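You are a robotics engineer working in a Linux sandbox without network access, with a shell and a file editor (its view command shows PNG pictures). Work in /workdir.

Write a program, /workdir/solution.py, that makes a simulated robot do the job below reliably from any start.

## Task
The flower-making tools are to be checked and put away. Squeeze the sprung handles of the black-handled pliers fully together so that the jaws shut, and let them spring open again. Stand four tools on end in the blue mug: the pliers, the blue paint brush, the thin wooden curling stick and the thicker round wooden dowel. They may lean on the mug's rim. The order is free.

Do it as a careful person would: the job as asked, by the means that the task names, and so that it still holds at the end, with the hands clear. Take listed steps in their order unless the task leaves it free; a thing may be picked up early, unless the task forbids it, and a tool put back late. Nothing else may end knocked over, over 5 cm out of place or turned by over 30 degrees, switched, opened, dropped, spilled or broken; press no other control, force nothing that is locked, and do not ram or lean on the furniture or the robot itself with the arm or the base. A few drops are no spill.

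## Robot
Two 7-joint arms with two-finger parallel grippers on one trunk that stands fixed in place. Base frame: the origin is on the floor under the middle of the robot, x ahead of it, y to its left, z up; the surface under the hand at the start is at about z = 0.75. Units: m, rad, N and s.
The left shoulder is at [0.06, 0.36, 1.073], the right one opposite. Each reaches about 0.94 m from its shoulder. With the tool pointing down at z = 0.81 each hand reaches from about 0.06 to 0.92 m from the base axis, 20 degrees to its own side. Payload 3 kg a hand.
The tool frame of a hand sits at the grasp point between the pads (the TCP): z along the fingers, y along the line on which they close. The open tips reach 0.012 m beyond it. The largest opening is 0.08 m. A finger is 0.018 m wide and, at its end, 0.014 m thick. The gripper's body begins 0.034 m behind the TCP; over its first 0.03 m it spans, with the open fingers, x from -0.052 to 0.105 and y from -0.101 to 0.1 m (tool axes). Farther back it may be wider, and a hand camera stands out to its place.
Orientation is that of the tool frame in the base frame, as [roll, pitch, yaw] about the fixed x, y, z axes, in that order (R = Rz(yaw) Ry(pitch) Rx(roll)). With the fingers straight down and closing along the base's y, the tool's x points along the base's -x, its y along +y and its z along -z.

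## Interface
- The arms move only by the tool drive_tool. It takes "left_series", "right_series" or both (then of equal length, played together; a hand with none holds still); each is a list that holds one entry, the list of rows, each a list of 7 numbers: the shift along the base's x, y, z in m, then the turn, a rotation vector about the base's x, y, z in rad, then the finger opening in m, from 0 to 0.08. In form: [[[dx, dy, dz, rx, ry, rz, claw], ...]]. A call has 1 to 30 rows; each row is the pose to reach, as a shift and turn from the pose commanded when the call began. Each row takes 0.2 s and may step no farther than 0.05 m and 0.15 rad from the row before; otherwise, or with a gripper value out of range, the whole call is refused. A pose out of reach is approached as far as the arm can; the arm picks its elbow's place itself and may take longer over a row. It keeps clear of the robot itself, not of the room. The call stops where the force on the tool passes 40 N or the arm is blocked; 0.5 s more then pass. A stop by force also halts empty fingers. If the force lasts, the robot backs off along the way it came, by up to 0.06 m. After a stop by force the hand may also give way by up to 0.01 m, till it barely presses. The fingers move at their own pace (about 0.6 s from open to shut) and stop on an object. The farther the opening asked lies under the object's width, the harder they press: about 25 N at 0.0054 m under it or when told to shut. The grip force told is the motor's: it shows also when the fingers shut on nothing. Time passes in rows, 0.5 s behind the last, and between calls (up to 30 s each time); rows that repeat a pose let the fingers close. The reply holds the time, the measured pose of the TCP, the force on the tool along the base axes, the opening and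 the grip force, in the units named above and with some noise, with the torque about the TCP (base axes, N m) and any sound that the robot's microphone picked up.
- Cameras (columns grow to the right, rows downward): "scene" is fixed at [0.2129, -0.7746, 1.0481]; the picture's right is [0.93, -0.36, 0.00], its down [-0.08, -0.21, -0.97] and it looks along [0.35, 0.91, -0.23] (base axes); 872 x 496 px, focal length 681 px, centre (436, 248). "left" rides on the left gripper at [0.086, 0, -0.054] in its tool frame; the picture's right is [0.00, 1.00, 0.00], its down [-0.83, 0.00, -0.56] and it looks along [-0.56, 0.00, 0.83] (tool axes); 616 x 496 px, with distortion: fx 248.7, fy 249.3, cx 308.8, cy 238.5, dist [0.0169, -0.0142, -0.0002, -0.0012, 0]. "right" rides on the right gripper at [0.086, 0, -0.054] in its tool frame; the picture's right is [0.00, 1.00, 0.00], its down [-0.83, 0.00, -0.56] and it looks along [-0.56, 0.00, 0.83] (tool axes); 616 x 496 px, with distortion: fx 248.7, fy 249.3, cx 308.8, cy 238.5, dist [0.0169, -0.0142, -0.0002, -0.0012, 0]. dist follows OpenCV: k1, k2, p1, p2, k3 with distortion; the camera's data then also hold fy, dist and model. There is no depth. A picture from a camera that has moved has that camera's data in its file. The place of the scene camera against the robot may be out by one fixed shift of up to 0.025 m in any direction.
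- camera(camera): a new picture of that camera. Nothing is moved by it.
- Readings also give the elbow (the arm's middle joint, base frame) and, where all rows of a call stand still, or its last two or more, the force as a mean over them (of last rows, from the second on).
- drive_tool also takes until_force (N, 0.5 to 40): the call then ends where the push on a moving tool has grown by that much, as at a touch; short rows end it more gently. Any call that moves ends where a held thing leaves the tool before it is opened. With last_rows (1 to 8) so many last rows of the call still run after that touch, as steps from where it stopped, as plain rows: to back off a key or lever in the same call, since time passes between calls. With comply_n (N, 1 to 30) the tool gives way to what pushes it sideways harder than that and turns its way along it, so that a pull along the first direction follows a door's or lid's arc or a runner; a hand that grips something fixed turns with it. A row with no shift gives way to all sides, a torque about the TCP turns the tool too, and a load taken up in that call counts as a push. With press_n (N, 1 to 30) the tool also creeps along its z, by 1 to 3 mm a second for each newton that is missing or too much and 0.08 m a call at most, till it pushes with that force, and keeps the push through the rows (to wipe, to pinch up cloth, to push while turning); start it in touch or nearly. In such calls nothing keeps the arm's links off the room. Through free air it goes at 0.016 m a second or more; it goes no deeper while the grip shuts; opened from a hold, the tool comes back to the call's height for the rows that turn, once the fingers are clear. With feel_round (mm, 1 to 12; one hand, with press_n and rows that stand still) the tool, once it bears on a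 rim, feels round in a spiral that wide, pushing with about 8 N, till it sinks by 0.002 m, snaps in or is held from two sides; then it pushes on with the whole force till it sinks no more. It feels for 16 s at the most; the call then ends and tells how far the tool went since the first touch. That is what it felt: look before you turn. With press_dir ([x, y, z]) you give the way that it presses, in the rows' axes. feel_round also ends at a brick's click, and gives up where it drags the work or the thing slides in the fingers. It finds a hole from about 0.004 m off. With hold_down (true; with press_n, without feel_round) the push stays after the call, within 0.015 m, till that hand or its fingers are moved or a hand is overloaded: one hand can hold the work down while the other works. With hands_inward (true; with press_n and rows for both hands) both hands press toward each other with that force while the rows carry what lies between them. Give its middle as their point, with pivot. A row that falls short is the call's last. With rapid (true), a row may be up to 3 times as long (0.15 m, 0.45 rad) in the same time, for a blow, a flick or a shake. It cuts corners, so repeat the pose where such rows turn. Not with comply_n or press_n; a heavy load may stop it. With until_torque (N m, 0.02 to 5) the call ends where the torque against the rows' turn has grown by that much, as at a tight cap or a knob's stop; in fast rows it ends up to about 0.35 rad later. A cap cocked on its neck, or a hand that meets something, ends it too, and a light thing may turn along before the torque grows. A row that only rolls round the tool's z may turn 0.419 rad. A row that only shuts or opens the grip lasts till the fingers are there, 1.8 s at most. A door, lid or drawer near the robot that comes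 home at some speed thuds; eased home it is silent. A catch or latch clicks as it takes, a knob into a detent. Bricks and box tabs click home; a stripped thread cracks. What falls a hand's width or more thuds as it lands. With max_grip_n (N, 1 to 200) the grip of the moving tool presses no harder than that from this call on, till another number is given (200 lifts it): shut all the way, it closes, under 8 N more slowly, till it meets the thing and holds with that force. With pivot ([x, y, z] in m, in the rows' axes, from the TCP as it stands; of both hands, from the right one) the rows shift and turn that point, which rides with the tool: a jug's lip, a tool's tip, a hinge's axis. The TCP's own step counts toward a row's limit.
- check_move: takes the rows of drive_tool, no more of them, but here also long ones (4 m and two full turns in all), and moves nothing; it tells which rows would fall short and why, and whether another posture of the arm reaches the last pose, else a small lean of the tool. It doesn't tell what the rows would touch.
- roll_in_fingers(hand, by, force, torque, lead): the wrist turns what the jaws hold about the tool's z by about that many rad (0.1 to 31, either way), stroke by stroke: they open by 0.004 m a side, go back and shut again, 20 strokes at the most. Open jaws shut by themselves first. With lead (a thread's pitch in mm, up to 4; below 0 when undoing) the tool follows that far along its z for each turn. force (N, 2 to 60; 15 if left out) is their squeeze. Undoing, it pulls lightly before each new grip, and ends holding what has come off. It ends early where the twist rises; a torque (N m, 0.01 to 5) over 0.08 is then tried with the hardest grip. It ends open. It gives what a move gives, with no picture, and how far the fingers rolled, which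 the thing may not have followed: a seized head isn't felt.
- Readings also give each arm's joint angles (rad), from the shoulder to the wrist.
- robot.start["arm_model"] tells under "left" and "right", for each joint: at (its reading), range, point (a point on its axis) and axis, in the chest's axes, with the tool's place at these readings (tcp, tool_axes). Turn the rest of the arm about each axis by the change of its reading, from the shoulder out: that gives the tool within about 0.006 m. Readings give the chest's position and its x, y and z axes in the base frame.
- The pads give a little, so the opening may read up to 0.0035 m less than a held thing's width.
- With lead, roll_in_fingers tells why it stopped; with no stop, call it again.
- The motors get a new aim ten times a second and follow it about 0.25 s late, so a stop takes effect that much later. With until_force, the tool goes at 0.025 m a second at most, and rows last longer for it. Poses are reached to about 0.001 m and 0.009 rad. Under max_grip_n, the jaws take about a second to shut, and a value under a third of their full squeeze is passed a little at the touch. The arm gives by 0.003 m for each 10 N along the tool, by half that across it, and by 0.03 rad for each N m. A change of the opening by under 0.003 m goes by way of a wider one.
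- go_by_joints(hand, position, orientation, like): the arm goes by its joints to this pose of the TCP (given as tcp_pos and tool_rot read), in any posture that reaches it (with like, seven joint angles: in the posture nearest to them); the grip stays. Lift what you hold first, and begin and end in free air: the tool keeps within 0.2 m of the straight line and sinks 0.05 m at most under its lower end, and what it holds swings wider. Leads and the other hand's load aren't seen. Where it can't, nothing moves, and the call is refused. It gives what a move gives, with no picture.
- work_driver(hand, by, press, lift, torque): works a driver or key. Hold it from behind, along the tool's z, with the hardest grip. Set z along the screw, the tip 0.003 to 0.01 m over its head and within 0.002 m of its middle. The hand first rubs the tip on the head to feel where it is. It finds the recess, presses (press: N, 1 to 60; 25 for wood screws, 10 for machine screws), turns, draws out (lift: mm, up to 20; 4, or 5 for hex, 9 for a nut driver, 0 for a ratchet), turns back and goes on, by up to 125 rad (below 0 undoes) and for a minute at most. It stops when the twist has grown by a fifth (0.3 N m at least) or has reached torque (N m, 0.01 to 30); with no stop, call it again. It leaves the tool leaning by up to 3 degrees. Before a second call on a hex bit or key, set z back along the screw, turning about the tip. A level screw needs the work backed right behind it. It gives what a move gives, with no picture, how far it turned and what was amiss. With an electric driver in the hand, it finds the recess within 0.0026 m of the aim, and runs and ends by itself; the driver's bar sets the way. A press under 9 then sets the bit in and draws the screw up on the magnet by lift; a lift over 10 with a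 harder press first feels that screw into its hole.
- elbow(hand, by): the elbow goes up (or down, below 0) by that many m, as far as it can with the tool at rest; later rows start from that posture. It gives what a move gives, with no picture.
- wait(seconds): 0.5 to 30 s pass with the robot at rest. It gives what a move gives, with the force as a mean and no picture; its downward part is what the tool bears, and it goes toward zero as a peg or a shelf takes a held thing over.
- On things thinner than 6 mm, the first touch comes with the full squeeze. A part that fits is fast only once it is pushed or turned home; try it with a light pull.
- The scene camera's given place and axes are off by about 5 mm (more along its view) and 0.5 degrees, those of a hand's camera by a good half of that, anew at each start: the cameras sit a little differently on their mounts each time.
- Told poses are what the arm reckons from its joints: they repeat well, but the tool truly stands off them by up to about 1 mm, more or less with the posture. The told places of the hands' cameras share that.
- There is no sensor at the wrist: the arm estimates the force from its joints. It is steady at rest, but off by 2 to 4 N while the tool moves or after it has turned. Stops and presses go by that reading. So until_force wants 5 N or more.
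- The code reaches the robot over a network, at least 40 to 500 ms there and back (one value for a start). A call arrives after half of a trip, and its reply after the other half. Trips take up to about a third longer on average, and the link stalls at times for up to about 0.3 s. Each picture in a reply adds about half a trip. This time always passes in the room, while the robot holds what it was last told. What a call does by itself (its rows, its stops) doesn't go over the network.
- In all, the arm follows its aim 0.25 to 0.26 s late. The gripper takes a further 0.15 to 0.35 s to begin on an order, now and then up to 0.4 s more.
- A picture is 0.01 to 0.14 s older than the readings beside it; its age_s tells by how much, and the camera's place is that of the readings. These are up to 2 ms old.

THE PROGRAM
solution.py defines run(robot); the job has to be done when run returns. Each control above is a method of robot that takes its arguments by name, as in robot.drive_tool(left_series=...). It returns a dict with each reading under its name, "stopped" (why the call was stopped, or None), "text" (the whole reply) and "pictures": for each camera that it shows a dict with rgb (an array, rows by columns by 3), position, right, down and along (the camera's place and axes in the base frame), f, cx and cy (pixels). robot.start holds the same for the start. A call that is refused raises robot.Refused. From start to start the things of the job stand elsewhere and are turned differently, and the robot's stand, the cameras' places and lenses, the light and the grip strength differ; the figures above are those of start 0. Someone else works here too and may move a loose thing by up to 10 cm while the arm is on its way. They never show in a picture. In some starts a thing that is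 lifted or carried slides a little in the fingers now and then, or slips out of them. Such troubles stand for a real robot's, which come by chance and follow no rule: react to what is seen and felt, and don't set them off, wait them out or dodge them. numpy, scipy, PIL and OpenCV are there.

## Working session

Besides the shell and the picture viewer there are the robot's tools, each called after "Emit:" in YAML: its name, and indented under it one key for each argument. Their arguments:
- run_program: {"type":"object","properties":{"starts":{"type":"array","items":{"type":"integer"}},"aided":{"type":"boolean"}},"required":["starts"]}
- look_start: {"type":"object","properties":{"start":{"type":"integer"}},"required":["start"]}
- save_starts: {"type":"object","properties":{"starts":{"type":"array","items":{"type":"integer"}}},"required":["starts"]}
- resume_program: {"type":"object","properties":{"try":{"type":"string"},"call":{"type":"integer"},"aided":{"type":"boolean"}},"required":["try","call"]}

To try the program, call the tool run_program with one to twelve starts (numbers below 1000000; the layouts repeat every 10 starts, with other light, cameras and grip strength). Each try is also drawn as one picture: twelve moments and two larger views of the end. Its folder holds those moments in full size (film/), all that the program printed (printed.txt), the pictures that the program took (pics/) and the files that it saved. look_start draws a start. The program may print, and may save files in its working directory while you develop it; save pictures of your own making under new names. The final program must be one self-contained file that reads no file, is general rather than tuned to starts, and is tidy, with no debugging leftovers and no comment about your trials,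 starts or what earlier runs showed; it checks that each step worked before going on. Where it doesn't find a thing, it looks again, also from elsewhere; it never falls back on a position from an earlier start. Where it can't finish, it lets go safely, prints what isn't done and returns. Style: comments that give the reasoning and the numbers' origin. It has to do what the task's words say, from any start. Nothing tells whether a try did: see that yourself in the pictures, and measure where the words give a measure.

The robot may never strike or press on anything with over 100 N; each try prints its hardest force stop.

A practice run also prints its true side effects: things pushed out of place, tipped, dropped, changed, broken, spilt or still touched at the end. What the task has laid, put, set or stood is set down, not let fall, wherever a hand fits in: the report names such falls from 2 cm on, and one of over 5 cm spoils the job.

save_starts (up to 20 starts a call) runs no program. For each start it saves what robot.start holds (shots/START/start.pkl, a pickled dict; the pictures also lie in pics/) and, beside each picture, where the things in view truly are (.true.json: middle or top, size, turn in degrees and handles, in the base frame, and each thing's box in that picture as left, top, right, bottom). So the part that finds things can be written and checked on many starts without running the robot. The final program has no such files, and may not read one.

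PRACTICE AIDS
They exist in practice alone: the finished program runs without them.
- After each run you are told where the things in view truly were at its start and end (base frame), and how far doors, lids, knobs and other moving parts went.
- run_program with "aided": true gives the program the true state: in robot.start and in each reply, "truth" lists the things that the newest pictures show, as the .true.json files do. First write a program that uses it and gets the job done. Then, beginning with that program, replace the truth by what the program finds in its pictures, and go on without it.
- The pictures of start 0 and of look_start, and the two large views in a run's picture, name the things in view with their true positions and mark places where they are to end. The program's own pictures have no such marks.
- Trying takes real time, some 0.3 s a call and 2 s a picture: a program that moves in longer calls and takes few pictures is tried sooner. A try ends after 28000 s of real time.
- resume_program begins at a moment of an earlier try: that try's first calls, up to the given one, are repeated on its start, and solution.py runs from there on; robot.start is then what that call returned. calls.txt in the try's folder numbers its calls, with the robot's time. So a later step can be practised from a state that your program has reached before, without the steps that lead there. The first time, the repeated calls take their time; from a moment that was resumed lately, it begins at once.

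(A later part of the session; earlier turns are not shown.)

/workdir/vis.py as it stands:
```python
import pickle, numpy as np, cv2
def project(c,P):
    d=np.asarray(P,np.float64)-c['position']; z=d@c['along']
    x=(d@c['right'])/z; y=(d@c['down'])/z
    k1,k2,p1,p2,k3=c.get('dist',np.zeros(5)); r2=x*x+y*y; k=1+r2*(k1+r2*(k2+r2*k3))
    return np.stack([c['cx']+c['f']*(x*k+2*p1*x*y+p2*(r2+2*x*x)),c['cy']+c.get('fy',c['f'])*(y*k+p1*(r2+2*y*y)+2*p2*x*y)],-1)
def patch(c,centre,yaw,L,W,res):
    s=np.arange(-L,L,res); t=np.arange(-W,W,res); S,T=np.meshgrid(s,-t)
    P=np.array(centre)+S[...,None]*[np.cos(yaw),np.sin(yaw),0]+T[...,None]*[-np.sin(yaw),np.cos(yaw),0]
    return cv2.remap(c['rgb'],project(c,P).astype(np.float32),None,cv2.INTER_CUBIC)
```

Emit:
run_program:
  starts: [0,1,2,3,4,5,6,7,8,9]
  aided: true

```text
start 0: the program ran to its end; ended at 40 s after 33 calls; force stops 0; side effects: none; picture: runs/004_start0/film.png
truly, at the start (base frame, m): pliers handle middle [0.611, 0.247, 0.754], turned to -0.0 degrees (shut 0.0, open 14.0); black-handled pliers middle [0.59, 0.263, 0.755], turned 76.0 degrees; spare mug top [0.634, -0.104, 0.757], turned -100.0 degrees; blue paint brush middle [0.458, 0.16, 0.754], turned -109.0 degrees; wooden curling stick middle [0.477, 0.458, 0.754], turned 111.0 degrees; long wooden dowel middle [0.587, -0.306, 0.755], turned -1.0 degrees; blue mug middle [0.631, -0.122, 0.797], turned -100.0 degrees; glue nozzle cap middle [0.825, -0.267, 0.862], turned -105.0 degrees; number 3 glue bottle middle [0.825, -0.267, 0.796], turned -105.0 degrees; black wax crayon middle [0.749, -0.076, 0.757], turned 13.0 degrees; pale pink crepe paper scrap middle [0.795, -0.155, 0.751], its own corners [[0.823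, -0.148, 0.75], [0.788, -0.131, 0.75], [0.762, -0.164, 0.75], [0.807, -0.179, 0.75]], 100% lying open; lilac crepe paper swatch middle [0.804, -0.2, 0.75], its own corners [[0.837, -0.181, 0.75], [0.776, -0.181, 0.75], [0.773, -0.214, 0.75], [0.829, -0.223, 0.75]], 100% lying open; purple pastel pan middle [0.83, -0.088, 0.756], turned 180.0 degrees; pale pink crepe paper scrap middle [0.781, 0.004, 0.752], its own corners [[0.801, 0.027, 0.752], [0.779, 0.048, 0.754], [0.755, -0.026, 0.75], [0.793, -0.033, 0.751]], 100% lying open; cream pastel stick middle [0.914, -0.225, 0.778], turned 178.0 degrees; bright blue pastel stick middle [0.917, -0.192, 0.778], turned 179.0 degrees
truly, at the end (base frame, m): pliers handle middle [0.611, 0.247, 0.754], turned to -0.0 degrees (shut 0.0, open 14.0); black-handled pliers middle [0.59, 0.263, 0.755], turned 76.0 degrees; spare mug top [0.634, -0.104, 0.757], turned -100.0 degrees; blue paint brush middle [0.458, 0.16, 0.754], turned -109.0 degrees; wooden curling stick middle [0.477, 0.458, 0.754], turned 111.0 degrees; long wooden dowel middle [0.587, -0.306, 0.755], turned -1.0 degrees; blue mug middle [0.631, -0.122, 0.797], turned -100.0 degrees; grey backing card middle [0.74, 0.35, 0.75], turned 174.0 degrees; glue nozzle cap middle [0.825, -0.267, 0.862], turned -105.0 degrees; masking tape middle [0.75, 0.18, 0.762], turned 180.0 degrees; number 3 glue bottle middle [0.825, -0.267, 0.796], turned -105.0 degrees; black wax crayon middle [0.749, -0.076, 0.757], turned 13.0 degrees; lilac crepe paper swatch middle [0.804, -0.2, 0.75], its own corners [[0.837, -0.181, 0.75], [0.776, -0.181, 0.75], [0.773, -0.214, 0.75], [0.829, -0.223, 0.75]], 100% lying open; pale pink crepe paper scrap middle [0.795, -0.155, 0.751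], its own corners [[0.823, -0.148, 0.75], [0.788, -0.131, 0.75], [0.762, -0.164, 0.75], [0.807, -0.179, 0.75]], 100% lying open; blue bottle vase middle [0.73, -0.5, 0.823], turned 180.0 degrees; purple pastel pan middle [0.83, -0.088, 0.756], turned 180.0 degrees
truly, parts that move: pliers handle turns from 0 (shut) to 14 (open) degrees: -0 at the start, -0 to -0 on the way, -0 at the end; crimper crank turns from 0 (shut) to 360 (open) degrees: 0 at the start, 0 to 0 on the way, 0 at the end; crimper rear roller turns from 0 (shut) to 360 (open) degrees: 0 at the start, 0 to 0 on the way, 0 at the end

start 1: the program ran to its end; ended at 44 s after 33 calls; force stops 0; side effects: none; picture: runs/004_start1/film.png
truly, at the start (base frame, m): pliers handle middle [0.639, -0.131, 0.754], turned to -0.0 degrees (shut 0.0, open 14.0); black-handled pliers middle [0.619, -0.114, 0.755], turned 73.0 degrees; spare mug top [0.442, -0.127, 0.757], turned -36.0 degrees; blue paint brush middle [0.581, 0.213, 0.754], turned -17.0 degrees; wooden curling stick middle [0.441, 0.347, 0.754], turned 69.0 degrees; long wooden dowel middle [0.598, -0.527, 0.755], turned 27.0 degrees; masking tape middle [0.75, 0.18, 0.762], turned 180.0 degrees; blue mug middle [0.457, -0.138, 0.797], turned -36.0 degrees; plywood table sign middle [0.863, 0.068, 0.835], turned 83.0 degrees; glue nozzle cap middle [0.825, -0.267, 0.862], turned -105.0 degrees; pale pink crepe paper scrap middle [0.815, 0.088, 0.753], its own corners [[0.838, 0.096, 0.75], [0.807, 0.121, 0.753], [0.793, 0.079, 0.762], [0.822, 0.056, 0.75]], 100% lying open; glue nozzle cap middle [0.93, 0.222, 0.862], turned 172.0 degrees; black crepe paper piece middle [0.845, 0.156, 0.751], its own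 corners [[0.872, 0.168, 0.755], [0.832, 0.179, 0.751], [0.819, 0.147, 0.755], [0.856, 0.132, 0.751]], 100% lying open; pale pink crepe paper scrap middle [0.781, 0.004, 0.752], its own corners [[0.801, 0.027, 0.752], [0.779, 0.048, 0.754], [0.755, -0.026, 0.75], [0.793, -0.033, 0.751]], 100% lying open; number 3 glue bottle middle [0.825, -0.267, 0.796], turned -105.0 degrees; grey backing card middle [0.74, 0.35, 0.75], turned 174.0 degrees
truly, at the end (base frame, m): pliers handle middle [0.639, -0.131, 0.754], turned to -0.0 degrees (shut 0.0, open 14.0); black-handled pliers middle [0.619, -0.114, 0.755], turned 73.0 degrees; spare mug top [0.442, -0.127, 0.757], turned -36.0 degrees; blue paint brush middle [0.581, 0.213, 0.754], turned -17.0 degrees; wooden curling stick middle [0.441, 0.347, 0.754], turned 69.0 degrees; long wooden dowel middle [0.598, -0.527, 0.755], turned 27.0 degrees; blue mug middle [0.457, -0.138, 0.797], turned -36.0 degrees; grey backing card middle [0.74, 0.35, 0.75], turned 174.0 degrees; masking tape middle [0.75, 0.18, 0.762], turned 180.0 degrees; number 3 glue bottle middle [0.825, -0.267, 0.796], turned -105.0 degrees; black wax crayon middle [0.749, -0.076, 0.757], turned 13.0 degrees; lilac crepe paper swatch middle [0.804, -0.2, 0.75], its own corners [[0.837, -0.181, 0.75], [0.776, -0.181, 0.75], [0.773, -0.214, 0.75], [0.829, -0.223, 0.75]], 100% lying open; pale pink crepe paper scrap middle [0.795, -0.155, 0.751], its own corners [[0.823, -0.148, 0.75], [0.788, -0.131, 0.75], [0.762, -0.164, 0.75], [0.807, -0.179, 0.75]], 100% lying open; blue bottle vase middle [0.73, -0.5, 0.823], turned 180.0 degrees; purple pastel pan middle [0.83, -0.088, 0.756], turned 180.0 degrees; black crepe paper piece middle [0.845, 0.156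, 0.751], its own corners [[0.872, 0.168, 0.755], [0.832, 0.179, 0.751], [0.819, 0.147, 0.755], [0.856, 0.132, 0.751]], 100% lying open
truly, parts that move: pliers handle turns from 0 (shut) to 14 (open) degrees: -0 at the start, -0 to -0 on the way, -0 at the end; crimper crank turns from 0 (shut) to 360 (open) degrees: 0 at the start, 0 to 0 on the way, 0 at the end; crimper rear roller turns from 0 (shut) to 360 (open) degrees: 0 at the start, 0 to 0 on the way, 0 at the end

start 2: the program ran to its end; ended at 47 s after 33 calls; force stops 0; side effects: none; picture: runs/004_start2/film.png
truly, at the start (base frame, m): pliers handle middle [0.517, 0.126, 0.754], turned to -0.0 degrees (shut 0.0, open 14.0); black-handled pliers middle [0.491, 0.129, 0.755], turned 106.0 degrees; spare mug top [0.688, -0.205, 0.757], turned -90.0 degrees; blue paint brush middle [0.521, 0.349, 0.754], turned -174.0 degrees; wooden curling stick middle [0.608, 0.14, 0.754], turned -51.0 degrees; long wooden dowel middle [0.52, -0.435, 0.755], turned 149.0 degrees; blue mug middle [0.688, -0.223, 0.797], turned -90.0 degrees; glue nozzle cap middle [0.825, -0.267, 0.862], turned -105.0 degrees; number 3 glue bottle middle [0.825, -0.267, 0.796], turned -105.0 degrees; blue bottle vase middle [0.73, -0.5, 0.823], turned 180.0 degrees; lilac crepe paper swatch middle [0.804, -0.2, 0.75], its own corners [[0.837, -0.181, 0.75], [0.776, -0.181, 0.75], [0.773, -0.214, 0.75], [0.829, -0.223, 0.75]], 100% lying open; pale pink crepe paper scrap middle [0.795, -0.155, 0.751], its own corners [[0.823, -0.148, 0.75], [0.788, -0.131, 0.75], [0.762, -0.164, 0.75], [0.807, -0.179, 0.75]], 100% lying open; black wax crayon middle [0.749, -0.076, 0.757], turned 13.0 degrees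; white pastel stick middle [0.913, -0.308, 0.778], turned 179.0 degrees; masking tape middle [0.75, 0.18, 0.762], turned 180.0 degrees; dark violet pastel stick middle [0.916, -0.291, 0.778], turned -180.0 degrees
truly, at the end (base frame, m): pliers handle middle [0.517, 0.126, 0.754], turned to -0.0 degrees (shut 0.0, open 14.0); black-handled pliers middle [0.491, 0.129, 0.755], turned 106.0 degrees; spare mug top [0.688, -0.205, 0.757], turned -90.0 degrees; blue paint brush middle [0.521, 0.349, 0.754], turned -174.0 degrees; wooden curling stick middle [0.608, 0.14, 0.754], turned -51.0 degrees; long wooden dowel middle [0.52, -0.435, 0.755], turned 149.0 degrees; blue mug middle [0.688, -0.223, 0.797], turned -90.0 degrees; grey backing card middle [0.74, 0.35, 0.75], turned 174.0 degrees; glue nozzle cap middle [0.825, -0.267, 0.862], turned -105.0 degrees; masking tape middle [0.75, 0.18, 0.762], turned 180.0 degrees; number 3 glue bottle middle [0.825, -0.267, 0.796], turned -105.0 degrees; black wax crayon middle [0.749, -0.076, 0.757], turned 13.0 degrees; lilac crepe paper swatch middle [0.804, -0.2, 0.75], its own corners [[0.837, -0.181, 0.75], [0.776, -0.181, 0.75], [0.773, -0.214, 0.75], [0.829, -0.223, 0.75]], 100% lying open; pale pink crepe paper scrap middle [0.795, -0.155, 0.751], its own corners [[0.823, -0.148, 0.75], [0.788, -0.131, 0.75], [0.762, -0.164, 0.75], [0.807, -0.179, 0.75]], 100% lying open; blue bottle vase middle [0.73, -0.5, 0.823], turned 180.0 degrees; purple pastel pan middle [0.83, -0.088, 0.756], turned 180.0 degrees
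truly, parts that move: pliers handle turns from 0 (shut) to 14 (open) degrees: -0 at the start, -0 to -0 on the way, -0 at the end; crimper crank turns from 0 (shut) to 360 (open) degrees: 0 at the start, 0 to 0 on the way, 0 at the end; crimper rear roller turns from 0 (shut) to 360 (open) degrees: 0 at the start, 0 to 0 on the way, 0 at the end

start 3: the program ran to its end; ended at 44 s after 33 calls; force stops 0; side effects: none; picture: runs/004_start3/film.png
truly, at the start (base frame, m): pliers handle middle [0.412, -0.09, 0.754], turned to -0.0 degrees (shut 0.0, open 14.0); black-handled pliers middle [0.388, -0.079, 0.755], turned 88.0 degrees; spare mug top [0.63, -0.344, 0.757], turned -47.0 degrees; blue paint brush middle [0.419, 0.132, 0.754], turned 51.0 degrees; wooden curling stick middle [0.467, 0.305, 0.754], turned -7.0 degrees; long wooden dowel middle [0.494, -0.417, 0.755], turned 43.0 degrees; blue mug middle [0.642, -0.357, 0.797], turned -47.0 degrees; masking tape middle [0.7, 0.13, 0.762], turned 180.0 degrees; pale pink crepe paper scrap middle [0.731, -0.046, 0.752], its own corners [[0.751, -0.023, 0.752], [0.729, -0.002, 0.754], [0.705, -0.076, 0.75], [0.743, -0.083, 0.751]], 100% lying open; glue nozzle cap middle [0.775, -0.317, 0.862], turned -105.0 degrees; pale pink crepe paper scrap middle [0.765, 0.038, 0.753], its own corners [[0.788, 0.046, 0.75], [0.757, 0.071, 0.753], [0.743, 0.029, 0.762], [0.772, 0.006, 0.75]], 100% lying open; black wax crayon middle [0.699, -0.126, 0.757], turned 13.0 degrees; plywood table sign middle [0.813, 0.018, 0.835], turned 83.0 degrees; grey backing card middle [0.69, 0.3, 0.75], turned 174.0 degrees; number 3 glue bottle middle [0.775, -0.317, 0.796], turned -105.0 degrees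; black crepe paper piece middle [0.795, 0.106, 0.751], its own corners [[0.822, 0.118, 0.755], [0.782, 0.129, 0.751], [0.769, 0.098, 0.755], [0.806, 0.082, 0.751]], 100% lying open
truly, at the end (base frame, m): pliers handle middle [0.412, -0.09, 0.754], turned to -0.0 degrees (shut 0.0, open 14.0); black-handled pliers middle [0.388, -0.079, 0.755], turned 88.0 degrees; spare mug top [0.63, -0.344, 0.757], turned -47.0 degrees; blue paint brush middle [0.419, 0.132, 0.754], turned 51.0 degrees; wooden curling stick middle [0.467, 0.305, 0.754], turned -7.0 degrees; long wooden dowel middle [0.494, -0.417, 0.755], turned 43.0 degrees; blue mug middle [0.642, -0.357, 0.797], turned -47.0 degrees; grey backing card middle [0.69, 0.3, 0.75], turned 174.0 degrees; glue nozzle cap middle [0.775, -0.317, 0.862], turned -105.0 degrees; black wax crayon middle [0.699, -0.126, 0.757], turned 13.0 degrees; number 3 glue bottle middle [0.775, -0.317, 0.796], turned -105.0 degrees; pale pink crepe paper scrap middle [0.745, -0.205, 0.751], its own corners [[0.773, -0.198, 0.75], [0.738, -0.181, 0.75], [0.712, -0.214, 0.75], [0.757, -0.229, 0.75]], 100% lying open; lilac crepe paper swatch middle [0.754, -0.25, 0.75], its own corners [[0.787, -0.231, 0.75], [0.726, -0.231, 0.75], [0.723, -0.264, 0.75], [0.779, -0.273, 0.75]], 100% lying open; masking tape middle [0.7, 0.13, 0.762], turned 180.0 degrees; purple pastel pan middle [0.78, -0.138, 0.756], turned 180.0 degrees; pale pink crepe paper scrap middle [0.731, -0.046, 0.752], its own corners [[0.751, -0.023, 0.752], [0.729, -0.002, 0.754], [0.705, -0.076, 0.75], [0.743, -0.083, 0.751]], 100% lying open
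truly, parts that move: pliers handle turns from 0 (shut) to 14 (open) degrees: -0 at the start, -0 to -0 on the way, -0 at the end; crimper crank turns from 0 (shut) to 360 (open) degrees: 0 at the start, 0 to 0 on the way, 0 at the end; crimper rear roller turns from 0 (shut) to 360 (open) degrees: 0 at the start, 0 to 0 on the way, 0 at the end

start 4: the program ran to its end; ended at 47 s after 33 calls; force stops 0; side effects: none; picture: runs/004_start4/film.png
truly, at the start (base frame, m): pliers handle middle [0.549, 0.025, 0.754], turned to -0.0 degrees (shut 0.0, open 14.0); black-handled pliers middle [0.564, 0.003, 0.755], turned -122.0 degrees; spare mug top [0.566, -0.128, 0.757], turned 4.0 degrees; blue paint brush middle [0.625, 0.276, 0.754], turned -128.0 degrees; wooden curling stick middle [0.626, 0.493, 0.754], turned 8.0 degrees; long wooden dowel middle [0.595, -0.36, 0.755], turned -144.0 degrees; blue mug middle [0.584, -0.127, 0.797], turned 4.0 degrees; glue nozzle cap middle [0.825, -0.266, 0.862], turned -105.0 degrees; masking tape middle [0.75, 0.18, 0.762], turned -180.0 degrees; black wax crayon middle [0.749, -0.075, 0.757], turned 13.0 degrees; number 3 glue bottle middle [0.825, -0.266, 0.796], turned -105.0 degrees; grey backing card middle [0.74, 0.35, 0.75], turned 174.0 degrees; pale pink crepe paper scrap middle [0.795, -0.155, 0.751], its own corners [[0.823, -0.148, 0.75], [0.788, -0.13, 0.75], [0.762, -0.163, 0.75], [0.807, -0.179, 0.75]], 100% lying open; lilac crepe paper swatch middle [0.804, -0.199, 0.75], its own corners [[0.838, -0.181, 0.75], [0.776, -0.18, 0.75], [0.773, -0.214, 0.75], [0.829, -0.223, 0.75]], 100% lying open; purple pastel pan middle [0.83, -0.088, 0.756], turned -180.0 degrees; pale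 pink crepe paper scrap middle [0.781, 0.004, 0.752], its own corners [[0.801, 0.028, 0.752], [0.779, 0.048, 0.754], [0.755, -0.026, 0.75], [0.793, -0.032, 0.751]], 100% lying open
truly, at the end (base frame, m): pliers handle middle [0.549, 0.025, 0.754], turned to -0.0 degrees (shut 0.0, open 14.0); black-handled pliers middle [0.564, 0.003, 0.755], turned -122.0 degrees; spare mug top [0.566, -0.128, 0.757], turned 4.0 degrees; blue paint brush middle [0.625, 0.276, 0.754], turned -128.0 degrees; wooden curling stick middle [0.626, 0.493, 0.754], turned 8.0 degrees; long wooden dowel middle [0.595, -0.36, 0.755], turned -144.0 degrees; blue mug middle [0.584, -0.127, 0.797], turned 4.0 degrees; grey backing card middle [0.74, 0.35, 0.75], turned 174.0 degrees; glue nozzle cap middle [0.825, -0.266, 0.862], turned -105.0 degrees; masking tape middle [0.75, 0.18, 0.762], turned -180.0 degrees; number 3 glue bottle middle [0.825, -0.266, 0.796], turned -105.0 degrees; black wax crayon middle [0.749, -0.075, 0.757], turned 13.0 degrees; lilac crepe paper swatch middle [0.804, -0.199, 0.75], its own corners [[0.838, -0.181, 0.75], [0.776, -0.18, 0.75], [0.773, -0.214, 0.75], [0.829, -0.223, 0.75]], 100% lying open; pale pink crepe paper scrap middle [0.795, -0.155, 0.751], its own corners [[0.823, -0.148, 0.75], [0.788, -0.13, 0.75], [0.762, -0.163, 0.75], [0.807, -0.179, 0.75]], 100% lying open; blue bottle vase middle [0.73, -0.5, 0.823], turned -180.0 degrees; purple pastel pan middle [0.83, -0.088, 0.756], turned -180.0 degrees
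truly, parts that move: pliers handle turns from 0 (shut) to 14 (open) degrees: -0 at the start, -0 to -0 on the way, -0 at the end; crimper crank turns from 0 (shut) to 360 (open) degrees: 0 at the start, 0 to 0 on the way, 0 at the end; crimper rear roller turns from 0 (shut) to 360 (open) degrees: 0 at the start, 0 to 0 on the way, 0 at the end

start 5: the program ran to its end; ended at 37 s after 33 calls; force stops 0; side effects: none; picture: runs/004_start5/film.png
truly, at the start (base frame, m): pliers handle middle [0.531, 0.041, 0.754], turned to -0.0 degrees (shut 0.0, open 14.0); black-handled pliers middle [0.558, 0.042, 0.755], turned -65.0 degrees; spare mug top [0.454, -0.218, 0.757], turned 104.0 degrees; blue paint brush middle [0.609, 0.203, 0.754], turned -64.0 degrees; wooden curling stick middle [0.584, 0.507, 0.754], turned 115.0 degrees; long wooden dowel middle [0.77, -0.354, 0.755], turned 161.0 degrees; blue mug middle [0.45, -0.201, 0.797], turned 104.0 degrees; glue nozzle cap middle [0.825, -0.217, 0.862], turned -105.0 degrees; masking tape middle [0.75, 0.23, 0.762], turned 180.0 degrees; number 3 glue bottle middle [0.825, -0.217, 0.796], turned -105.0 degrees; black wax crayon middle [0.749, -0.026, 0.757], turned 13.0 degrees; blue bottle vase middle [0.73, -0.45, 0.823], turned 180.0 degrees; lilac crepe paper swatch middle [0.804, -0.15, 0.75], its own corners [[0.837, -0.131, 0.75], [0.776, -0.131, 0.75], [0.773, -0.164, 0.75], [0.829, -0.173, 0.75]], 100% lying open; pale pink crepe paper scrap middle [0.795, -0.105, 0.751], its own corners [[0.823, -0.098, 0.75], [0.788, -0.081, 0.75], [0.762, -0.114, 0.75], [0.807, -0.129, 0.75]], 100% lying open; grey backing card middle [0.74, 0.4, 0.75], turned 174.0 degrees; plywood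 table sign middle [0.863, 0.118, 0.835], turned 83.0 degrees
truly, at the end (base frame, m): pliers handle middle [0.531, 0.041, 0.754], turned to -0.0 degrees (shut 0.0, open 14.0); black-handled pliers middle [0.558, 0.042, 0.755], turned -65.0 degrees; spare mug top [0.454, -0.218, 0.757], turned 104.0 degrees; blue paint brush middle [0.609, 0.203, 0.754], turned -64.0 degrees; wooden curling stick middle [0.584, 0.507, 0.754], turned 115.0 degrees; long wooden dowel middle [0.77, -0.354, 0.755], turned 161.0 degrees; blue mug middle [0.45, -0.201, 0.797], turned 104.0 degrees; masking tape middle [0.75, 0.23, 0.762], turned 180.0 degrees; glue nozzle cap middle [0.825, -0.217, 0.862], turned -105.0 degrees; grey backing card middle [0.74, 0.4, 0.75], turned 174.0 degrees; blue bottle vase middle [0.73, -0.45, 0.823], turned 180.0 degrees; number 3 glue bottle middle [0.825, -0.217, 0.796], turned -105.0 degrees; lilac crepe paper swatch middle [0.804, -0.15, 0.75], its own corners [[0.837, -0.131, 0.75], [0.776, -0.131, 0.75], [0.773, -0.164, 0.75], [0.829, -0.173, 0.75]], 100% lying open; pale pink crepe paper scrap middle [0.795, -0.105, 0.751], its own corners [[0.823, -0.098, 0.75], [0.788, -0.081, 0.75], [0.762, -0.114, 0.75], [0.807, -0.129, 0.75]], 100% lying open; black wax crayon middle [0.749, -0.026, 0.757], turned 13.0 degrees; pale pink crepe paper scrap middle [0.815, 0.138, 0.753], its own corners [[0.838, 0.146, 0.75], [0.807, 0.171, 0.753], [0.794, 0.129, 0.762], [0.822, 0.106, 0.75]], 100% lying open
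truly, parts that move: pliers handle turns from 0 (shut) to 14 (open) degrees: -0 at the start, -0 to -0 on the way, -0 at the end; crimper crank turns from 0 (shut) to 360 (open) degrees: 0 at the start, 0 to 0 on the way, 0 at the end; crimper rear roller turns from 0 (shut) to 360 (open) degrees: 0 at the start, 0 to 0 on the way, 0 at the end

start 6: the program ran to its end; ended at 46 s after 33 calls; force stops 0; side effects: none; picture: runs/004_start6/film.png
truly, at the start (base frame, m): pliers handle middle [0.597, 0.229, 0.754], turned to -0.0 degrees (shut 0.0, open 14.0); black-handled pliers middle [0.602, 0.203, 0.755], turned -145.0 degrees; spare mug top [0.617, 0.076, 0.757], turned -94.0 degrees; blue paint brush middle [0.487, -0.019, 0.754], turned 42.0 degrees; wooden curling stick middle [0.415, 0.269, 0.754], turned -95.0 degrees; long wooden dowel middle [0.641, -0.359, 0.755], turned 105.0 degrees; blue mug middle [0.616, 0.058, 0.797], turned -94.0 degrees; black wax crayon middle [0.749, -0.025, 0.757], turned 13.0 degrees; glue nozzle cap middle [0.825, -0.216, 0.862], turned -105.0 degrees; grey backing card middle [0.74, 0.4, 0.75], turned 174.0 degrees; pale pink crepe paper scrap middle [0.795, -0.105, 0.751], its own corners [[0.823, -0.098, 0.75], [0.788, -0.08, 0.75], [0.762, -0.113, 0.75], [0.807, -0.129, 0.75]], 100% lying open; number 3 glue bottle middle [0.825, -0.216, 0.796], turned -105.0 degrees; lilac crepe paper swatch middle [0.804, -0.149, 0.75], its own corners [[0.838, -0.131, 0.75], [0.776, -0.13, 0.75], [0.773, -0.164, 0.75], [0.829, -0.173, 0.75]], 100% lying open; purple pastel pan middle [0.83, -0.038, 0.756], turned -180.0 degrees; masking tape middle [0.75, 0.23, 0.762], turned -180.0 degrees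; pale pink crepe paper scrap middle [0.781, 0.054, 0.752], its own corners [[0.801, 0.078, 0.752], [0.779, 0.098, 0.754], [0.755, 0.024, 0.75], [0.793, 0.018, 0.751]], 100% lying open
truly, at the end (base frame, m): pliers handle middle [0.597, 0.229, 0.754], turned to -0.0 degrees (shut 0.0, open 14.0); black-handled pliers middle [0.602, 0.203, 0.755], turned -145.0 degrees; spare mug top [0.617, 0.076, 0.757], turned -94.0 degrees; blue paint brush middle [0.487, -0.019, 0.754], turned 42.0 degrees; wooden curling stick middle [0.415, 0.269, 0.754], turned -95.0 degrees; long wooden dowel middle [0.641, -0.359, 0.755], turned 105.0 degrees; masking tape middle [0.75, 0.23, 0.762], turned -180.0 degrees; blue mug middle [0.616, 0.058, 0.797], turned -94.0 degrees; grey backing card middle [0.74, 0.4, 0.75], turned 174.0 degrees; glue nozzle cap middle [0.825, -0.216, 0.862], turned -105.0 degrees; blue bottle vase middle [0.73, -0.45, 0.823], turned -180.0 degrees; number 3 glue bottle middle [0.825, -0.216, 0.796], turned -105.0 degrees; lilac crepe paper swatch middle [0.804, -0.149, 0.75], its own corners [[0.838, -0.131, 0.75], [0.776, -0.13, 0.75], [0.773, -0.164, 0.75], [0.829, -0.173, 0.75]], 100% lying open; pale pink crepe paper scrap middle [0.795, -0.105, 0.751], its own corners [[0.823, -0.098, 0.75], [0.788, -0.08, 0.75], [0.762, -0.113, 0.75], [0.807, -0.129, 0.75]], 100% lying open; black wax crayon middle [0.749, -0.025, 0.757], turned 13.0 degrees; pale pink crepe paper scrap middle [0.815, 0.138, 0.753], its own corners [[0.838, 0.146, 0.75], [0.807, 0.171, 0.753], [0.793, 0.129, 0.762], [0.822, 0.106, 0.75]], 100% lying open
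truly, parts that move: pliers handle turns from 0 (shut) to 14 (open) degrees: -0 at the start, -0 to -0 on the way, -0 at the end; crimper crank turns from 0 (shut) to 360 (open) degrees: 0 at the start, 0 to 0 on the way, 0 at the end; crimper rear roller turns from 0 (shut) to 360 (open) degrees: 0 at the start, 0 to 0 on the way, 0 at the end

start 7: the program ran to its end; ended at 43 s after 33 calls; force stops 0; side effects: none; picture: runs/004_start7/film.png
truly, at the start (base frame, m): pliers handle middle [0.539, 0.157, 0.754], turned to -0.0 degrees (shut 0.0, open 14.0); black-handled pliers middle [0.532, 0.131, 0.755], turned -171.0 degrees; spare mug top [0.425, -0.212, 0.757], turned -54.0 degrees; blue paint brush middle [0.568, 0.256, 0.754], turned 113.0 degrees; wooden curling stick middle [0.518, 0.407, 0.754], turned 128.0 degrees; long wooden dowel middle [0.487, -0.117, 0.755], turned 176.0 degrees; blue mug middle [0.435, -0.227, 0.797], turned -54.0 degrees; black wax crayon middle [0.699, -0.026, 0.757], turned 13.0 degrees; grey backing card middle [0.69, 0.4, 0.75], turned 174.0 degrees; masking tape middle [0.7, 0.23, 0.762], turned 180.0 degrees; glue nozzle cap middle [0.775, -0.217, 0.862], turned -105.0 degrees; pale pink crepe paper scrap middle [0.745, -0.105, 0.751], its own corners [[0.773, -0.098, 0.75], [0.738, -0.081, 0.75], [0.712, -0.114, 0.75], [0.757, -0.129, 0.75]], 100% lying open; pale pink crepe paper scrap middle [0.731, 0.054, 0.752], its own corners [[0.751, 0.077, 0.752], [0.729, 0.098, 0.754], [0.705, 0.024, 0.75], [0.743, 0.017, 0.751]], 100% lying open; lilac crepe paper swatch middle [0.754, -0.15, 0.75], its own corners [[0.787, -0.131, 0.75], [0.726, -0.131, 0.75], [0.723, -0.164, 0.75], [0.779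, -0.173, 0.75]], 100% lying open; purple pastel pan middle [0.78, -0.038, 0.756], turned 180.0 degrees; number 3 glue bottle middle [0.775, -0.217, 0.796], turned -105.0 degrees
truly, at the end (base frame, m): pliers handle middle [0.539, 0.157, 0.754], turned to -0.0 degrees (shut 0.0, open 14.0); black-handled pliers middle [0.532, 0.131, 0.755], turned -171.0 degrees; spare mug top [0.425, -0.212, 0.757], turned -54.0 degrees; blue paint brush middle [0.568, 0.256, 0.754], turned 113.0 degrees; wooden curling stick middle [0.518, 0.407, 0.754], turned 128.0 degrees; long wooden dowel middle [0.487, -0.117, 0.755], turned 176.0 degrees; blue mug middle [0.435, -0.227, 0.797], turned -54.0 degrees; glue nozzle cap middle [0.775, -0.217, 0.862], turned -105.0 degrees; masking tape middle [0.7, 0.23, 0.762], turned 180.0 degrees; grey backing card middle [0.69, 0.4, 0.75], turned 174.0 degrees; number 3 glue bottle middle [0.775, -0.217, 0.796], turned -105.0 degrees; blue bottle vase middle [0.68, -0.45, 0.823], turned 180.0 degrees; lilac crepe paper swatch middle [0.754, -0.15, 0.75], its own corners [[0.787, -0.131, 0.75], [0.726, -0.131, 0.75], [0.723, -0.164, 0.75], [0.779, -0.173, 0.75]], 100% lying open; pale pink crepe paper scrap middle [0.745, -0.105, 0.751], its own corners [[0.773, -0.098, 0.75], [0.738, -0.081, 0.75], [0.712, -0.114, 0.75], [0.757, -0.129, 0.75]], 100% lying open; black wax crayon middle [0.699, -0.026, 0.757], turned 13.0 degrees; black crepe paper piece middle [0.795, 0.206, 0.751], its own corners [[0.822, 0.218, 0.755], [0.782, 0.229, 0.751], [0.769, 0.198, 0.755], [0.806, 0.182, 0.751]], 100% lying open
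truly, parts that move: pliers handle turns from 0 (shut) to 14 (open) degrees: -0 at the start, -0 to -0 on the way, -0 at the end; crimper crank turns from 0 (shut) to 360 (open) degrees: 0 at the start, 0 to 0 on the way, 0 at the end; crimper rear roller turns from 0 (shut) to 360 (open) degrees: 0 at the start, 0 to 0 on the way, 0 at the end

start 8: the program ran to its end; ended at 44 s after 33 calls; force stops 0; side effects: none; picture: runs/004_start8/film.png
truly, at the start (base frame, m): pliers handle middle [0.566, -0.185, 0.754], turned to -0.0 degrees (shut 0.0, open 14.0); black-handled pliers middle [0.539, -0.185, 0.755], turned 113.0 degrees; spare mug top [0.696, -0.036, 0.757], turned 27.0 degrees; blue paint brush middle [0.639, 0.131, 0.754], turned -95.0 degrees; wooden curling stick middle [0.539, 0.242, 0.754], turned 131.0 degrees; long wooden dowel middle [0.706, -0.303, 0.755], turned -163.0 degrees; glue nozzle cap middle [0.875, -0.316, 0.862], turned -105.0 degrees; blue mug middle [0.712, -0.028, 0.797], turned 27.0 degrees; masking tape middle [0.8, 0.13, 0.762], turned -180.0 degrees; number 3 glue bottle middle [0.875, -0.316, 0.796], turned -105.0 degrees; grey backing card middle [0.79, 0.3, 0.75], turned 174.0 degrees; black wax crayon middle [0.799, -0.125, 0.757], turned 13.0 degrees; lilac crepe paper swatch middle [0.854, -0.249, 0.75], its own corners [[0.888, -0.231, 0.75], [0.826, -0.23, 0.75], [0.823, -0.264, 0.75], [0.879, -0.273, 0.75]], 100% lying open; pale pink crepe paper scrap middle [0.845, -0.205, 0.751], its own corners [[0.873, -0.198, 0.75], [0.838, -0.18, 0.75], [0.812, -0.213, 0.75], [0.857, -0.229, 0.75]], 100% lying open; blue bottle vase middle [0.78, -0.55, 0.823], turned -180.0 degrees;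 purple pastel pan middle [0.88, -0.138, 0.756], turned -180.0 degrees
truly, at the end (base frame, m): pliers handle middle [0.566, -0.185, 0.754], turned to -0.0 degrees (shut 0.0, open 14.0); black-handled pliers middle [0.539, -0.185, 0.755], turned 113.0 degrees; spare mug top [0.696, -0.036, 0.757], turned 27.0 degrees; blue paint brush middle [0.639, 0.131, 0.754], turned -95.0 degrees; wooden curling stick middle [0.539, 0.242, 0.754], turned 131.0 degrees; long wooden dowel middle [0.706, -0.303, 0.755], turned -163.0 degrees; blue mug middle [0.712, -0.028, 0.797], turned 27.0 degrees; grey backing card middle [0.79, 0.3, 0.75], turned 174.0 degrees; black wax crayon middle [0.799, -0.125, 0.757], turned 13.0 degrees; glue nozzle cap middle [0.875, -0.316, 0.862], turned -105.0 degrees; masking tape middle [0.8, 0.13, 0.762], turned -180.0 degrees; pale pink crepe paper scrap middle [0.845, -0.205, 0.751], its own corners [[0.873, -0.198, 0.75], [0.838, -0.18, 0.75], [0.812, -0.213, 0.75], [0.857, -0.229, 0.75]], 100% lying open; lilac crepe paper swatch middle [0.854, -0.249, 0.75], its own corners [[0.888, -0.231, 0.75], [0.826, -0.23, 0.75], [0.823, -0.264, 0.75], [0.879, -0.273, 0.75]], 100% lying open; number 3 glue bottle middle [0.875, -0.316, 0.796], turned -105.0 degrees; pale pink crepe paper scrap middle [0.831, -0.046, 0.752], its own corners [[0.851, -0.022, 0.752], [0.829, -0.002, 0.754], [0.805, -0.076, 0.75], [0.843, -0.082, 0.751]], 100% lying open; purple pastel pan middle [0.88, -0.138, 0.756], turned -180.0 degrees
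truly, parts that move: pliers handle turns from 0 (shut) to 14 (open) degrees: -0 at the start, -0 to -0 on the way, -0 at the end; crimper crank turns from 0 (shut) to 360 (open) degrees: 0 at the start, 0 to 0 on the way, 0 at the end; crimper rear roller turns from 0 (shut) to 360 (open) degrees: 0 at the start, 0 to 0 on the way, 0 at the end

start 9: the program ran to its end; ended at 46 s after 33 calls; force stops 0; side effects: none; picture: runs/004_start9/film.png
truly, at the start (base frame, m): pliers handle middle [0.52, -0.126, 0.754], turned to -0.0 degrees (shut 0.0, open 14.0); black-handled pliers middle [0.523, -0.152, 0.755], turned -149.0 degrees; spare mug top [0.676, 0.002, 0.757], turned 107.0 degrees; blue paint brush middle [0.477, 0.17, 0.754], turned -115.0 degrees; wooden curling stick middle [0.647, 0.495, 0.754], turned -22.0 degrees; long wooden dowel middle [0.864, -0.4, 0.755], turned 101.0 degrees; grey backing card middle [0.79, 0.35, 0.75], turned 174.0 degrees; masking tape middle [0.8, 0.18, 0.762], turned 180.0 degrees; blue mug middle [0.671, 0.019, 0.797], turned 107.0 degrees; glue nozzle cap middle [0.875, -0.267, 0.862], turned -105.0 degrees; number 3 glue bottle middle [0.875, -0.267, 0.796], turned -105.0 degrees; black wax crayon middle [0.799, -0.076, 0.757], turned 13.0 degrees; black crepe paper piece middle [0.895, 0.156, 0.751], its own corners [[0.922, 0.168, 0.755], [0.882, 0.179, 0.751], [0.869, 0.147, 0.755], [0.906, 0.132, 0.751]], 100% lying open; glue nozzle cap middle [0.98, 0.222, 0.862], turned 172.0 degrees; pale pink crepe paper scrap middle [0.865, 0.088, 0.753], its own corners [[0.888, 0.096, 0.75], [0.857, 0.121, 0.753], [0.843, 0.079, 0.762], [0.872, 0.056, 0.75]], 100% lying open; plywood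 table sign middle [0.913, 0.068, 0.835], turned 83.0 degrees
truly, at the end (base frame, m): pliers handle middle [0.52, -0.126, 0.754], turned to -0.0 degrees (shut 0.0, open 14.0); black-handled pliers middle [0.523, -0.152, 0.755], turned -149.0 degrees; spare mug top [0.676, 0.002, 0.757], turned 107.0 degrees; blue paint brush middle [0.477, 0.17, 0.754], turned -115.0 degrees; wooden curling stick middle [0.647, 0.495, 0.754], turned -22.0 degrees; long wooden dowel middle [0.864, -0.4, 0.755], turned 101.0 degrees; grey backing card middle [0.79, 0.35, 0.75], turned 174.0 degrees; blue mug middle [0.671, 0.019, 0.797], turned 107.0 degrees; masking tape middle [0.8, 0.18, 0.762], turned 180.0 degrees; glue nozzle cap middle [0.875, -0.267, 0.862], turned -105.0 degrees; black wax crayon middle [0.799, -0.076, 0.757], turned 13.0 degrees; number 3 glue bottle middle [0.875, -0.267, 0.796], turned -105.0 degrees; pale pink crepe paper scrap middle [0.845, -0.155, 0.751], its own corners [[0.873, -0.148, 0.75], [0.838, -0.131, 0.75], [0.812, -0.164, 0.75], [0.857, -0.179, 0.75]], 100% lying open; lilac crepe paper swatch middle [0.854, -0.2, 0.75], its own corners [[0.887, -0.181, 0.75], [0.826, -0.181, 0.75], [0.823, -0.214, 0.75], [0.879, -0.223, 0.75]], 100% lying open; blue bottle vase middle [0.78, -0.5, 0.823], turned 180.0 degrees; purple pastel pan middle [0.88, -0.088, 0.756], turned 180.0 degrees
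truly, parts that move: pliers handle turns from 0 (shut) to 14 (open) degrees: -0 at the start, -0 to -0 on the way, -0 at the end; crimper crank turns from 0 (shut) to 360 (open) degrees: 0 at the start, 0 to 0 on the way, 0 at the end; crimper rear roller turns from 0 (shut) to 360 (open) degrees: 0 at the start, 0 to 0 on the way, 0 at the end
```

```bash
cd /workdir; cat > calib.py <<'E'
from vis import *
from scipy.spatial.transform import Rotation as Rot
from scipy.optimize import least_squares
import itertools
np.set_printoptions(suppress=True,precision=2,linewidth=200)
def und(c,uv):
    K=np.array([[c['f'],0,c['cx']],[0,c['fy'],c['cy']],[0,0,1]])
    return cv2.undistortPointsIter(uv.reshape(-1,1,2).astype(np.float64),K,c['dist'],None,None,(3,30,1e-8)).reshape(-1,2)
sift=cv2.SIFT_create(3000,contrastThreshold=0.015)
OUT={}
for s in range(10):
    L=pickle.load(open(f'runs/004_start{s}/log.pkl','rb')); st=pickle.load(open(f'shots/{s}/start.pkl','rb'))
    for h in('left','right'):
        C=[r['pictures'][h] for t,hh,r in L if t!='move' and hh==h]+[st['pictures'][h]]
        m=np.full((496,616),255,np.uint8); m[440:]=0; m[300:,:235]=0; m[300:,380:]=0
        F=[sift.detectAndCompute(cv2.cvtColor(c['rgb'],cv2.COLOR_RGB2GRAY),m) for c in C]
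        M=[]
        for i,j in itertools.combinations(range(len(C)),2):
            g=[a for a,b in cv2.BFMatcher().knnMatch(F[i][1],F[j][1],k=2) if a.distance<0.7*b.distance]
            if len(g)>3: M.append((i,j,und(C[i],np.array([F[i][0][a.queryIdx].pt for a in g])),und(C[j],np.array([F[j][0][a.trainIdx].pt for a in g]))))
        def res(x,z=False):
            o=[];Z=[]
            for i,j,a,b in M:
                ry=[];P=[]
                for c,u in((C[i],a),(C[j],b)):
                    R=np.c_[c['right'],c['down'],c['along']]; P.append(c['position']+R@x[:3]/1000)
                    d=np.c_[u/(1+x[6]/100),np.ones(len(u))]@(R@Rot.from_rotvec(np.radians(x[3:6])).as_matrix()).T; ry.append(d/np.linalg.norm(d,axis=1)[:,None])
                B=P[1]-P[0]; n=np.cross(ry[0],B); n/=np.linalg.norm(n,axis=1)[:,None]
                o.append(250*(n*ry[1]).sum(1))
                if z:
                    cr=np.cross(ry[0],ry[1]); t=(np.cross(B,ry[1])*cr).sum(1)/(cr*cr).sum(1); Z.append(P[0][2]+t*ry[0][:,2])
            return (np.concatenate(o),np.concatenate(Z)) if z else np.concatenate(o)
        r=least_squares(res,np.zeros(7),loss='cauchy',f_scale=2); r=least_squares(res,r.x,loss='cauchy',f_scale=0.4)
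        e,Z=res(r.x,True); ok=abs(e)<0.7; Z=Z[ok&(abs(Z-0.75)<0.012)]
        print(s,h,r.x,ok.sum(),len(e),np.median(abs(e)).round(2),np.percentile(Z,[25,50])*1000,C[0]['f'],C[0]['cx'])
        OUT[s,h]=r.x
pickle.dump(OUT,open('calib.pkl','wb'))
E
time python3 calib.py
```

```text
0 left [ 4.21  0.9   3.95  0.   -0.15 -0.02 -0.16] 663 1236 0.56 [749.87 752.88] 248.7 308.8
0 right [-1.54 -0.86 -1.87 -0.25  0.01 -0.21  0.81] 758 1225 0.37 [748.19 751.02] 248.7 308.8
1 left [ 0.72  0.75 15.11  0.14  0.05 -0.   -0.14] 612 1066 0.5 [746.87 749.46] 248.7 308.8
1 right [ 3.96 -2.47 -6.39  0.19 -0.21 -0.2   0.7 ] 826 1483 0.53 [746.64 748.94] 248.7 308.8
2 left [-2.29 -2.67 -2.93 -0.04  0.37  0.18 -0.05] 867 1429 0.42 [749.81 752.26] 248.7 308.8
2 right [ 0.78  0.37 -2.2   0.03 -0.34  0.11  0.25] 692 1219 0.46 [747.86 750.17] 248.7 308.8
3 left [-2.51 -1.43  2.22 -0.18 -0.27  0.49  0.26] 710 1305 0.5 [749.37 752.06] 248.7 308.8
3 right [ 2.32 -1.59  5.32 -0.03  0.14 -0.23 -0.09] 747 1287 0.5 [749.74 752.82] 248.7 308.8
4 left [-1.38  0.28 -1.54 -0.01  0.18 -0.08 -0.17] 858 1554 0.5 [749.8  751.72] 248.7 308.8
4 right [ 0.06  3.85  1.28  0.03 -0.21  0.06 -0.11] 920 1430 0.34 [746.94 749.2 ] 248.7 308.8
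5 left [ 0.64 -1.33 -2.24 -0.22 -0.18 -0.    0.65] 869 1566 0.54 [750.31 753.  ] 248.7 308.8
5 right [-0.41 -0.24 10.88 -0.3   0.05 -0.05  0.06] 644 1199 0.58 [748.48 751.7 ] 248.7 308.8
6 left [ 4.09  0.83 -3.1  -0.18 -0.12  0.08 -0.04] 752 1354 0.55 [749.44 752.73] 248.7 308.8
6 right [ 0.69 -2.4  -0.96  0.21  0.05  0.12  0.6 ] 683 1224 0.57 [746.5  748.93] 248.7 308.8
7 left [ 1.68  1.05  3.42 -0.17 -0.1   0.26 -0.07] 625 1145 0.57 [748.85 752.07] 248.7 308.8
7 right [-3.86 -0.95 -6.46 -0.34  0.77  0.01  2.67] 502 1003 0.7 [746.92 750.62] 248.7 308.8
8 left [ 5.37  0.74 -3.2  -0.14  0.29  0.01 -0.1 ] 513 909 0.51 [751.   753.37] 248.7 308.8
8 right [ 2.21 -3.2  -7.49 -0.24  0.12  0.39  0.78] 911 1497 0.45 [751.23 753.65] 248.7 308.8
9 left [ 5.84  1.04 -7.55  0.23 -0.17 -0.05 -0.55] 483 998 0.75 [749.61 752.4 ] 248.7 308.8
9 right [ 1.53  2.41 -0.07 -0.49  0.2  -0.26  0.05] 815 1379 0.48 [748.75 752.39] 248.7 308.8
real	0m36.207s
user	0m45.806s
sys	0m2.636s
```

```bash
cd /workdir; sed -i 's#u/(1+x\[6\]/100)#u#' calib.py; python3 calib.py >/dev/null; cat > /tmp/a.py <<'E'
import sys; sys.path.insert(0,'/workdir')
from vis import *
from scipy import ndimage
from scipy.spatial.transform import Rotation as Rot
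np.set_printoptions(suppress=True,precision=2,linewidth=200)
BA=pickle.load(open('calib.pkl','rb')); ims=[];D=[];RAW=[]
for s in range(10):
    L=pickle.load(open(f'runs/004_start{s}/log.pkl','rb')); st=pickle.load(open(f'shots/{s}/start.pkl','rb'))
    for h in('left','right'):
        C=[r['pictures'][h] for t,hh,r in L if t=='sweep' and hh==h]
        G=np.array([cv2.GaussianBlur(c['rgb'].max(2).astype(np.float32),(0,0),0.8) for c in C])
        c=st['pictures'][h]; Rt=Rot.from_euler('xyz',st[h+'_tool_rot']).as_matrix(); pt=np.array(st[h+'_tcp_pos'])
        Rc=np.c_[c['right'],c['down'],c['along']]
        uv=[];vis=cv2.cvtColor(G.max(0).astype(np.uint8),cv2.COLOR_GRAY2BGR)
        for sg in(-1,1):
            u,v=project(c,pt+Rt@[0,sg*0.044,0.003]).astype(int)
            lev=np.median(G[:,v-8:v+8,u-6:u+6],axis=(1,2))
            g=np.sort(G/lev[:,None,None],0)[-2]
            m=ndimage.binary_opening(g<1.6,np.ones((7,7))); lab,_=ndimage.label(m); m=lab==lab[v,u]
            uv.append(ndimage.center_of_mass(m)[::-1]); vis[m&~ndimage.binary_erosion(m)]=(0,0,255)
        K=np.array([[c['f'],0,c['cx']],[0,c['fy'],c['cy']],[0,0,1]])
        n=cv2.undistortPoints(np.array(uv).reshape(-1,1,2),K,c['dist']).reshape(-1,2)
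        z=0.088/(n[1,0]-n[0,0]); P=np.r_[n.mean(0),1]*z
        x=BA[s,h]; Pc=Rot.from_rotvec(np.radians(x[3:6])).apply(P)+x[:3]/1000
        print(s,h,P*1000,Pc*1000,np.degrees((n[1,1]-n[0,1])/(n[1,0]-n[0,0])).round(2),x[:6],Rt.T@(c['position']-pt)*1000); D.append(Pc);RAW.append(P); ims.append(vis[290:400,130:490])
print(np.median(D,0)*1000,np.std(D,0)*1000,np.mean(RAW,0)*1000,np.std(RAW,0)*1000, Rt.T@(Rc@np.median(D,0)+c['position']-pt)*1000)
cv2.imwrite('/tmp/m.png',np.vstack([np.hstack(ims[i:i+4]) for i in range(0,20,4)]))
E
python3 /tmp/a.py
```

```text
0 left [-3.96 38.14 88.03] [ 0.05 39.08 91.34] 0.06 [ 4.22  0.93  3.33 -0.   -0.15 -0.02] [ 85.8    1.18 -54.2 ]
0 right [ 1.62 38.49 90.97] [ 0.25 38.7  91.91] -0.52 [-1.49  0.05  1.01 -0.1  -0.01 -0.2 ] [ 86.6    0.39 -53.5 ]
1 left [-0.2  36.9  80.74] [ 0.59 37.52 95.27] -0.45 [ 0.73  0.8  14.46  0.12  0.05  0.  ] [ 85.29   0.1  -53.47]
1 right [-2.78 38.85 97.68] [ 0.95 36.45 94.11] -0.51 [ 4.   -1.9  -3.76  0.3  -0.23 -0.18] [ 86.     0.65 -53.8 ]
2 left [ 1.42 40.62 95.48] [-0.36 38.05 92.27] -0.43 [-2.28 -2.65 -3.17 -0.04  0.37  0.18] [ 86.6    1.09 -53.4 ]
2 right [ 0.37 37.48 93.71] [ 0.52 37.95 92.54] -0.03 [ 0.78  0.59 -1.22  0.07 -0.34  0.11] [ 86.59   0.23 -53.97]
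3 left [ 3.2  38.79 89.49] [-0.08 37.64 92.59] -0.88 [-2.53 -1.43  3.19 -0.17 -0.27  0.49] [ 85.5   -0.51 -54.  ]
3 right [-2.34 38.87 88.25] [ 0.31 37.39 92.97] -0.22 [ 2.28 -1.55  4.75 -0.04  0.14 -0.23] [ 85.79   0.35 -53.67]
4 left [ 0.94 38.81 94.15] [ 0.01 38.89 92.04] -0.03 [-1.26 -0.01 -2.07 -0.05  0.16 -0.08] [ 85.2   -0.18 -53.9 ]
4 right [ 0.44 34.93 93.1 ] [ 0.1  38.72 93.98] 0.01 [ 0.02  3.81  0.87  0.01 -0.2   0.05] [ 87.     0.77 -53.3 ]
5 left [-0.22 38.9  90.58] [ 0.48 37.62 91.37] -0.35 [ 1.05 -1.53  0.9  -0.16 -0.22 -0.  ] [ 86.4   -1.28 -53.9 ]
5 right [ 0.39 37.69 82.27] [ 0.1  37.9  93.14] -0.36 [-0.39 -0.21 11.06 -0.29  0.05 -0.05] [ 85.7  -0.4 -53.4]
6 left [-3.67 36.95 95.87] [ 0.17 38.07 92.54] -0.74 [ 4.09  0.81 -3.21 -0.18 -0.12  0.08] [ 86.6   -1.02 -54.  ]
6 right [ 0.04 40.55 91.05] [ 1.22 38.23 91.38] -0.88 [ 1.33 -1.91  0.15  0.26 -0.03  0.15] [ 85.7   -0.52 -53.3 ]
7 left [-1.17 37.36 89.62] [ 0.19 38.7  92.57] -0.03 [ 1.69  1.07  3.07 -0.17 -0.11  0.26] [ 87.2    0.38 -53.9 ]
7 right [ 0.03 38.58 89.81] [-0.56 38.9  93.87] -0.31 [-1.19  0.35  4.05  0.02  0.42  0.09] [ 86.61  -0.67 -53.23]
8 left [-5.5  38.3  93.96] [ 0.37 39.43 90.23] -1.13 [ 5.41  0.91 -3.66 -0.14  0.29  0.01] [ 85.9   -0.82 -54.1 ]
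8 right [-2.08 40.22 95.69] [ 0.04 37.47 91.6 ] -1.09 [ 2.2  -2.93 -4.   -0.12  0.12  0.39] [ 85.5    0.07 -53.5 ]
9 left [ -4.23  38.42 100.37] [ 1.51 38.54 90.29] -0.55 [  6.04   0.33 -10.15   0.12  -0.19  -0.05] [ 84.8   -0.22 -53.  ]
9 right [-2.04 34.74 93.39] [-0.03 37.95 93.22] -0.05 [ 1.53  2.42  0.12 -0.48  0.2  -0.25] [ 86.1    0.73 -53.8 ]
[ 0.18 38.06 92.54] [0.48 0.7  1.24] [-0.99 38.18 91.71] [2.2  1.5  4.63] [2.64 0.89 1.38]
```

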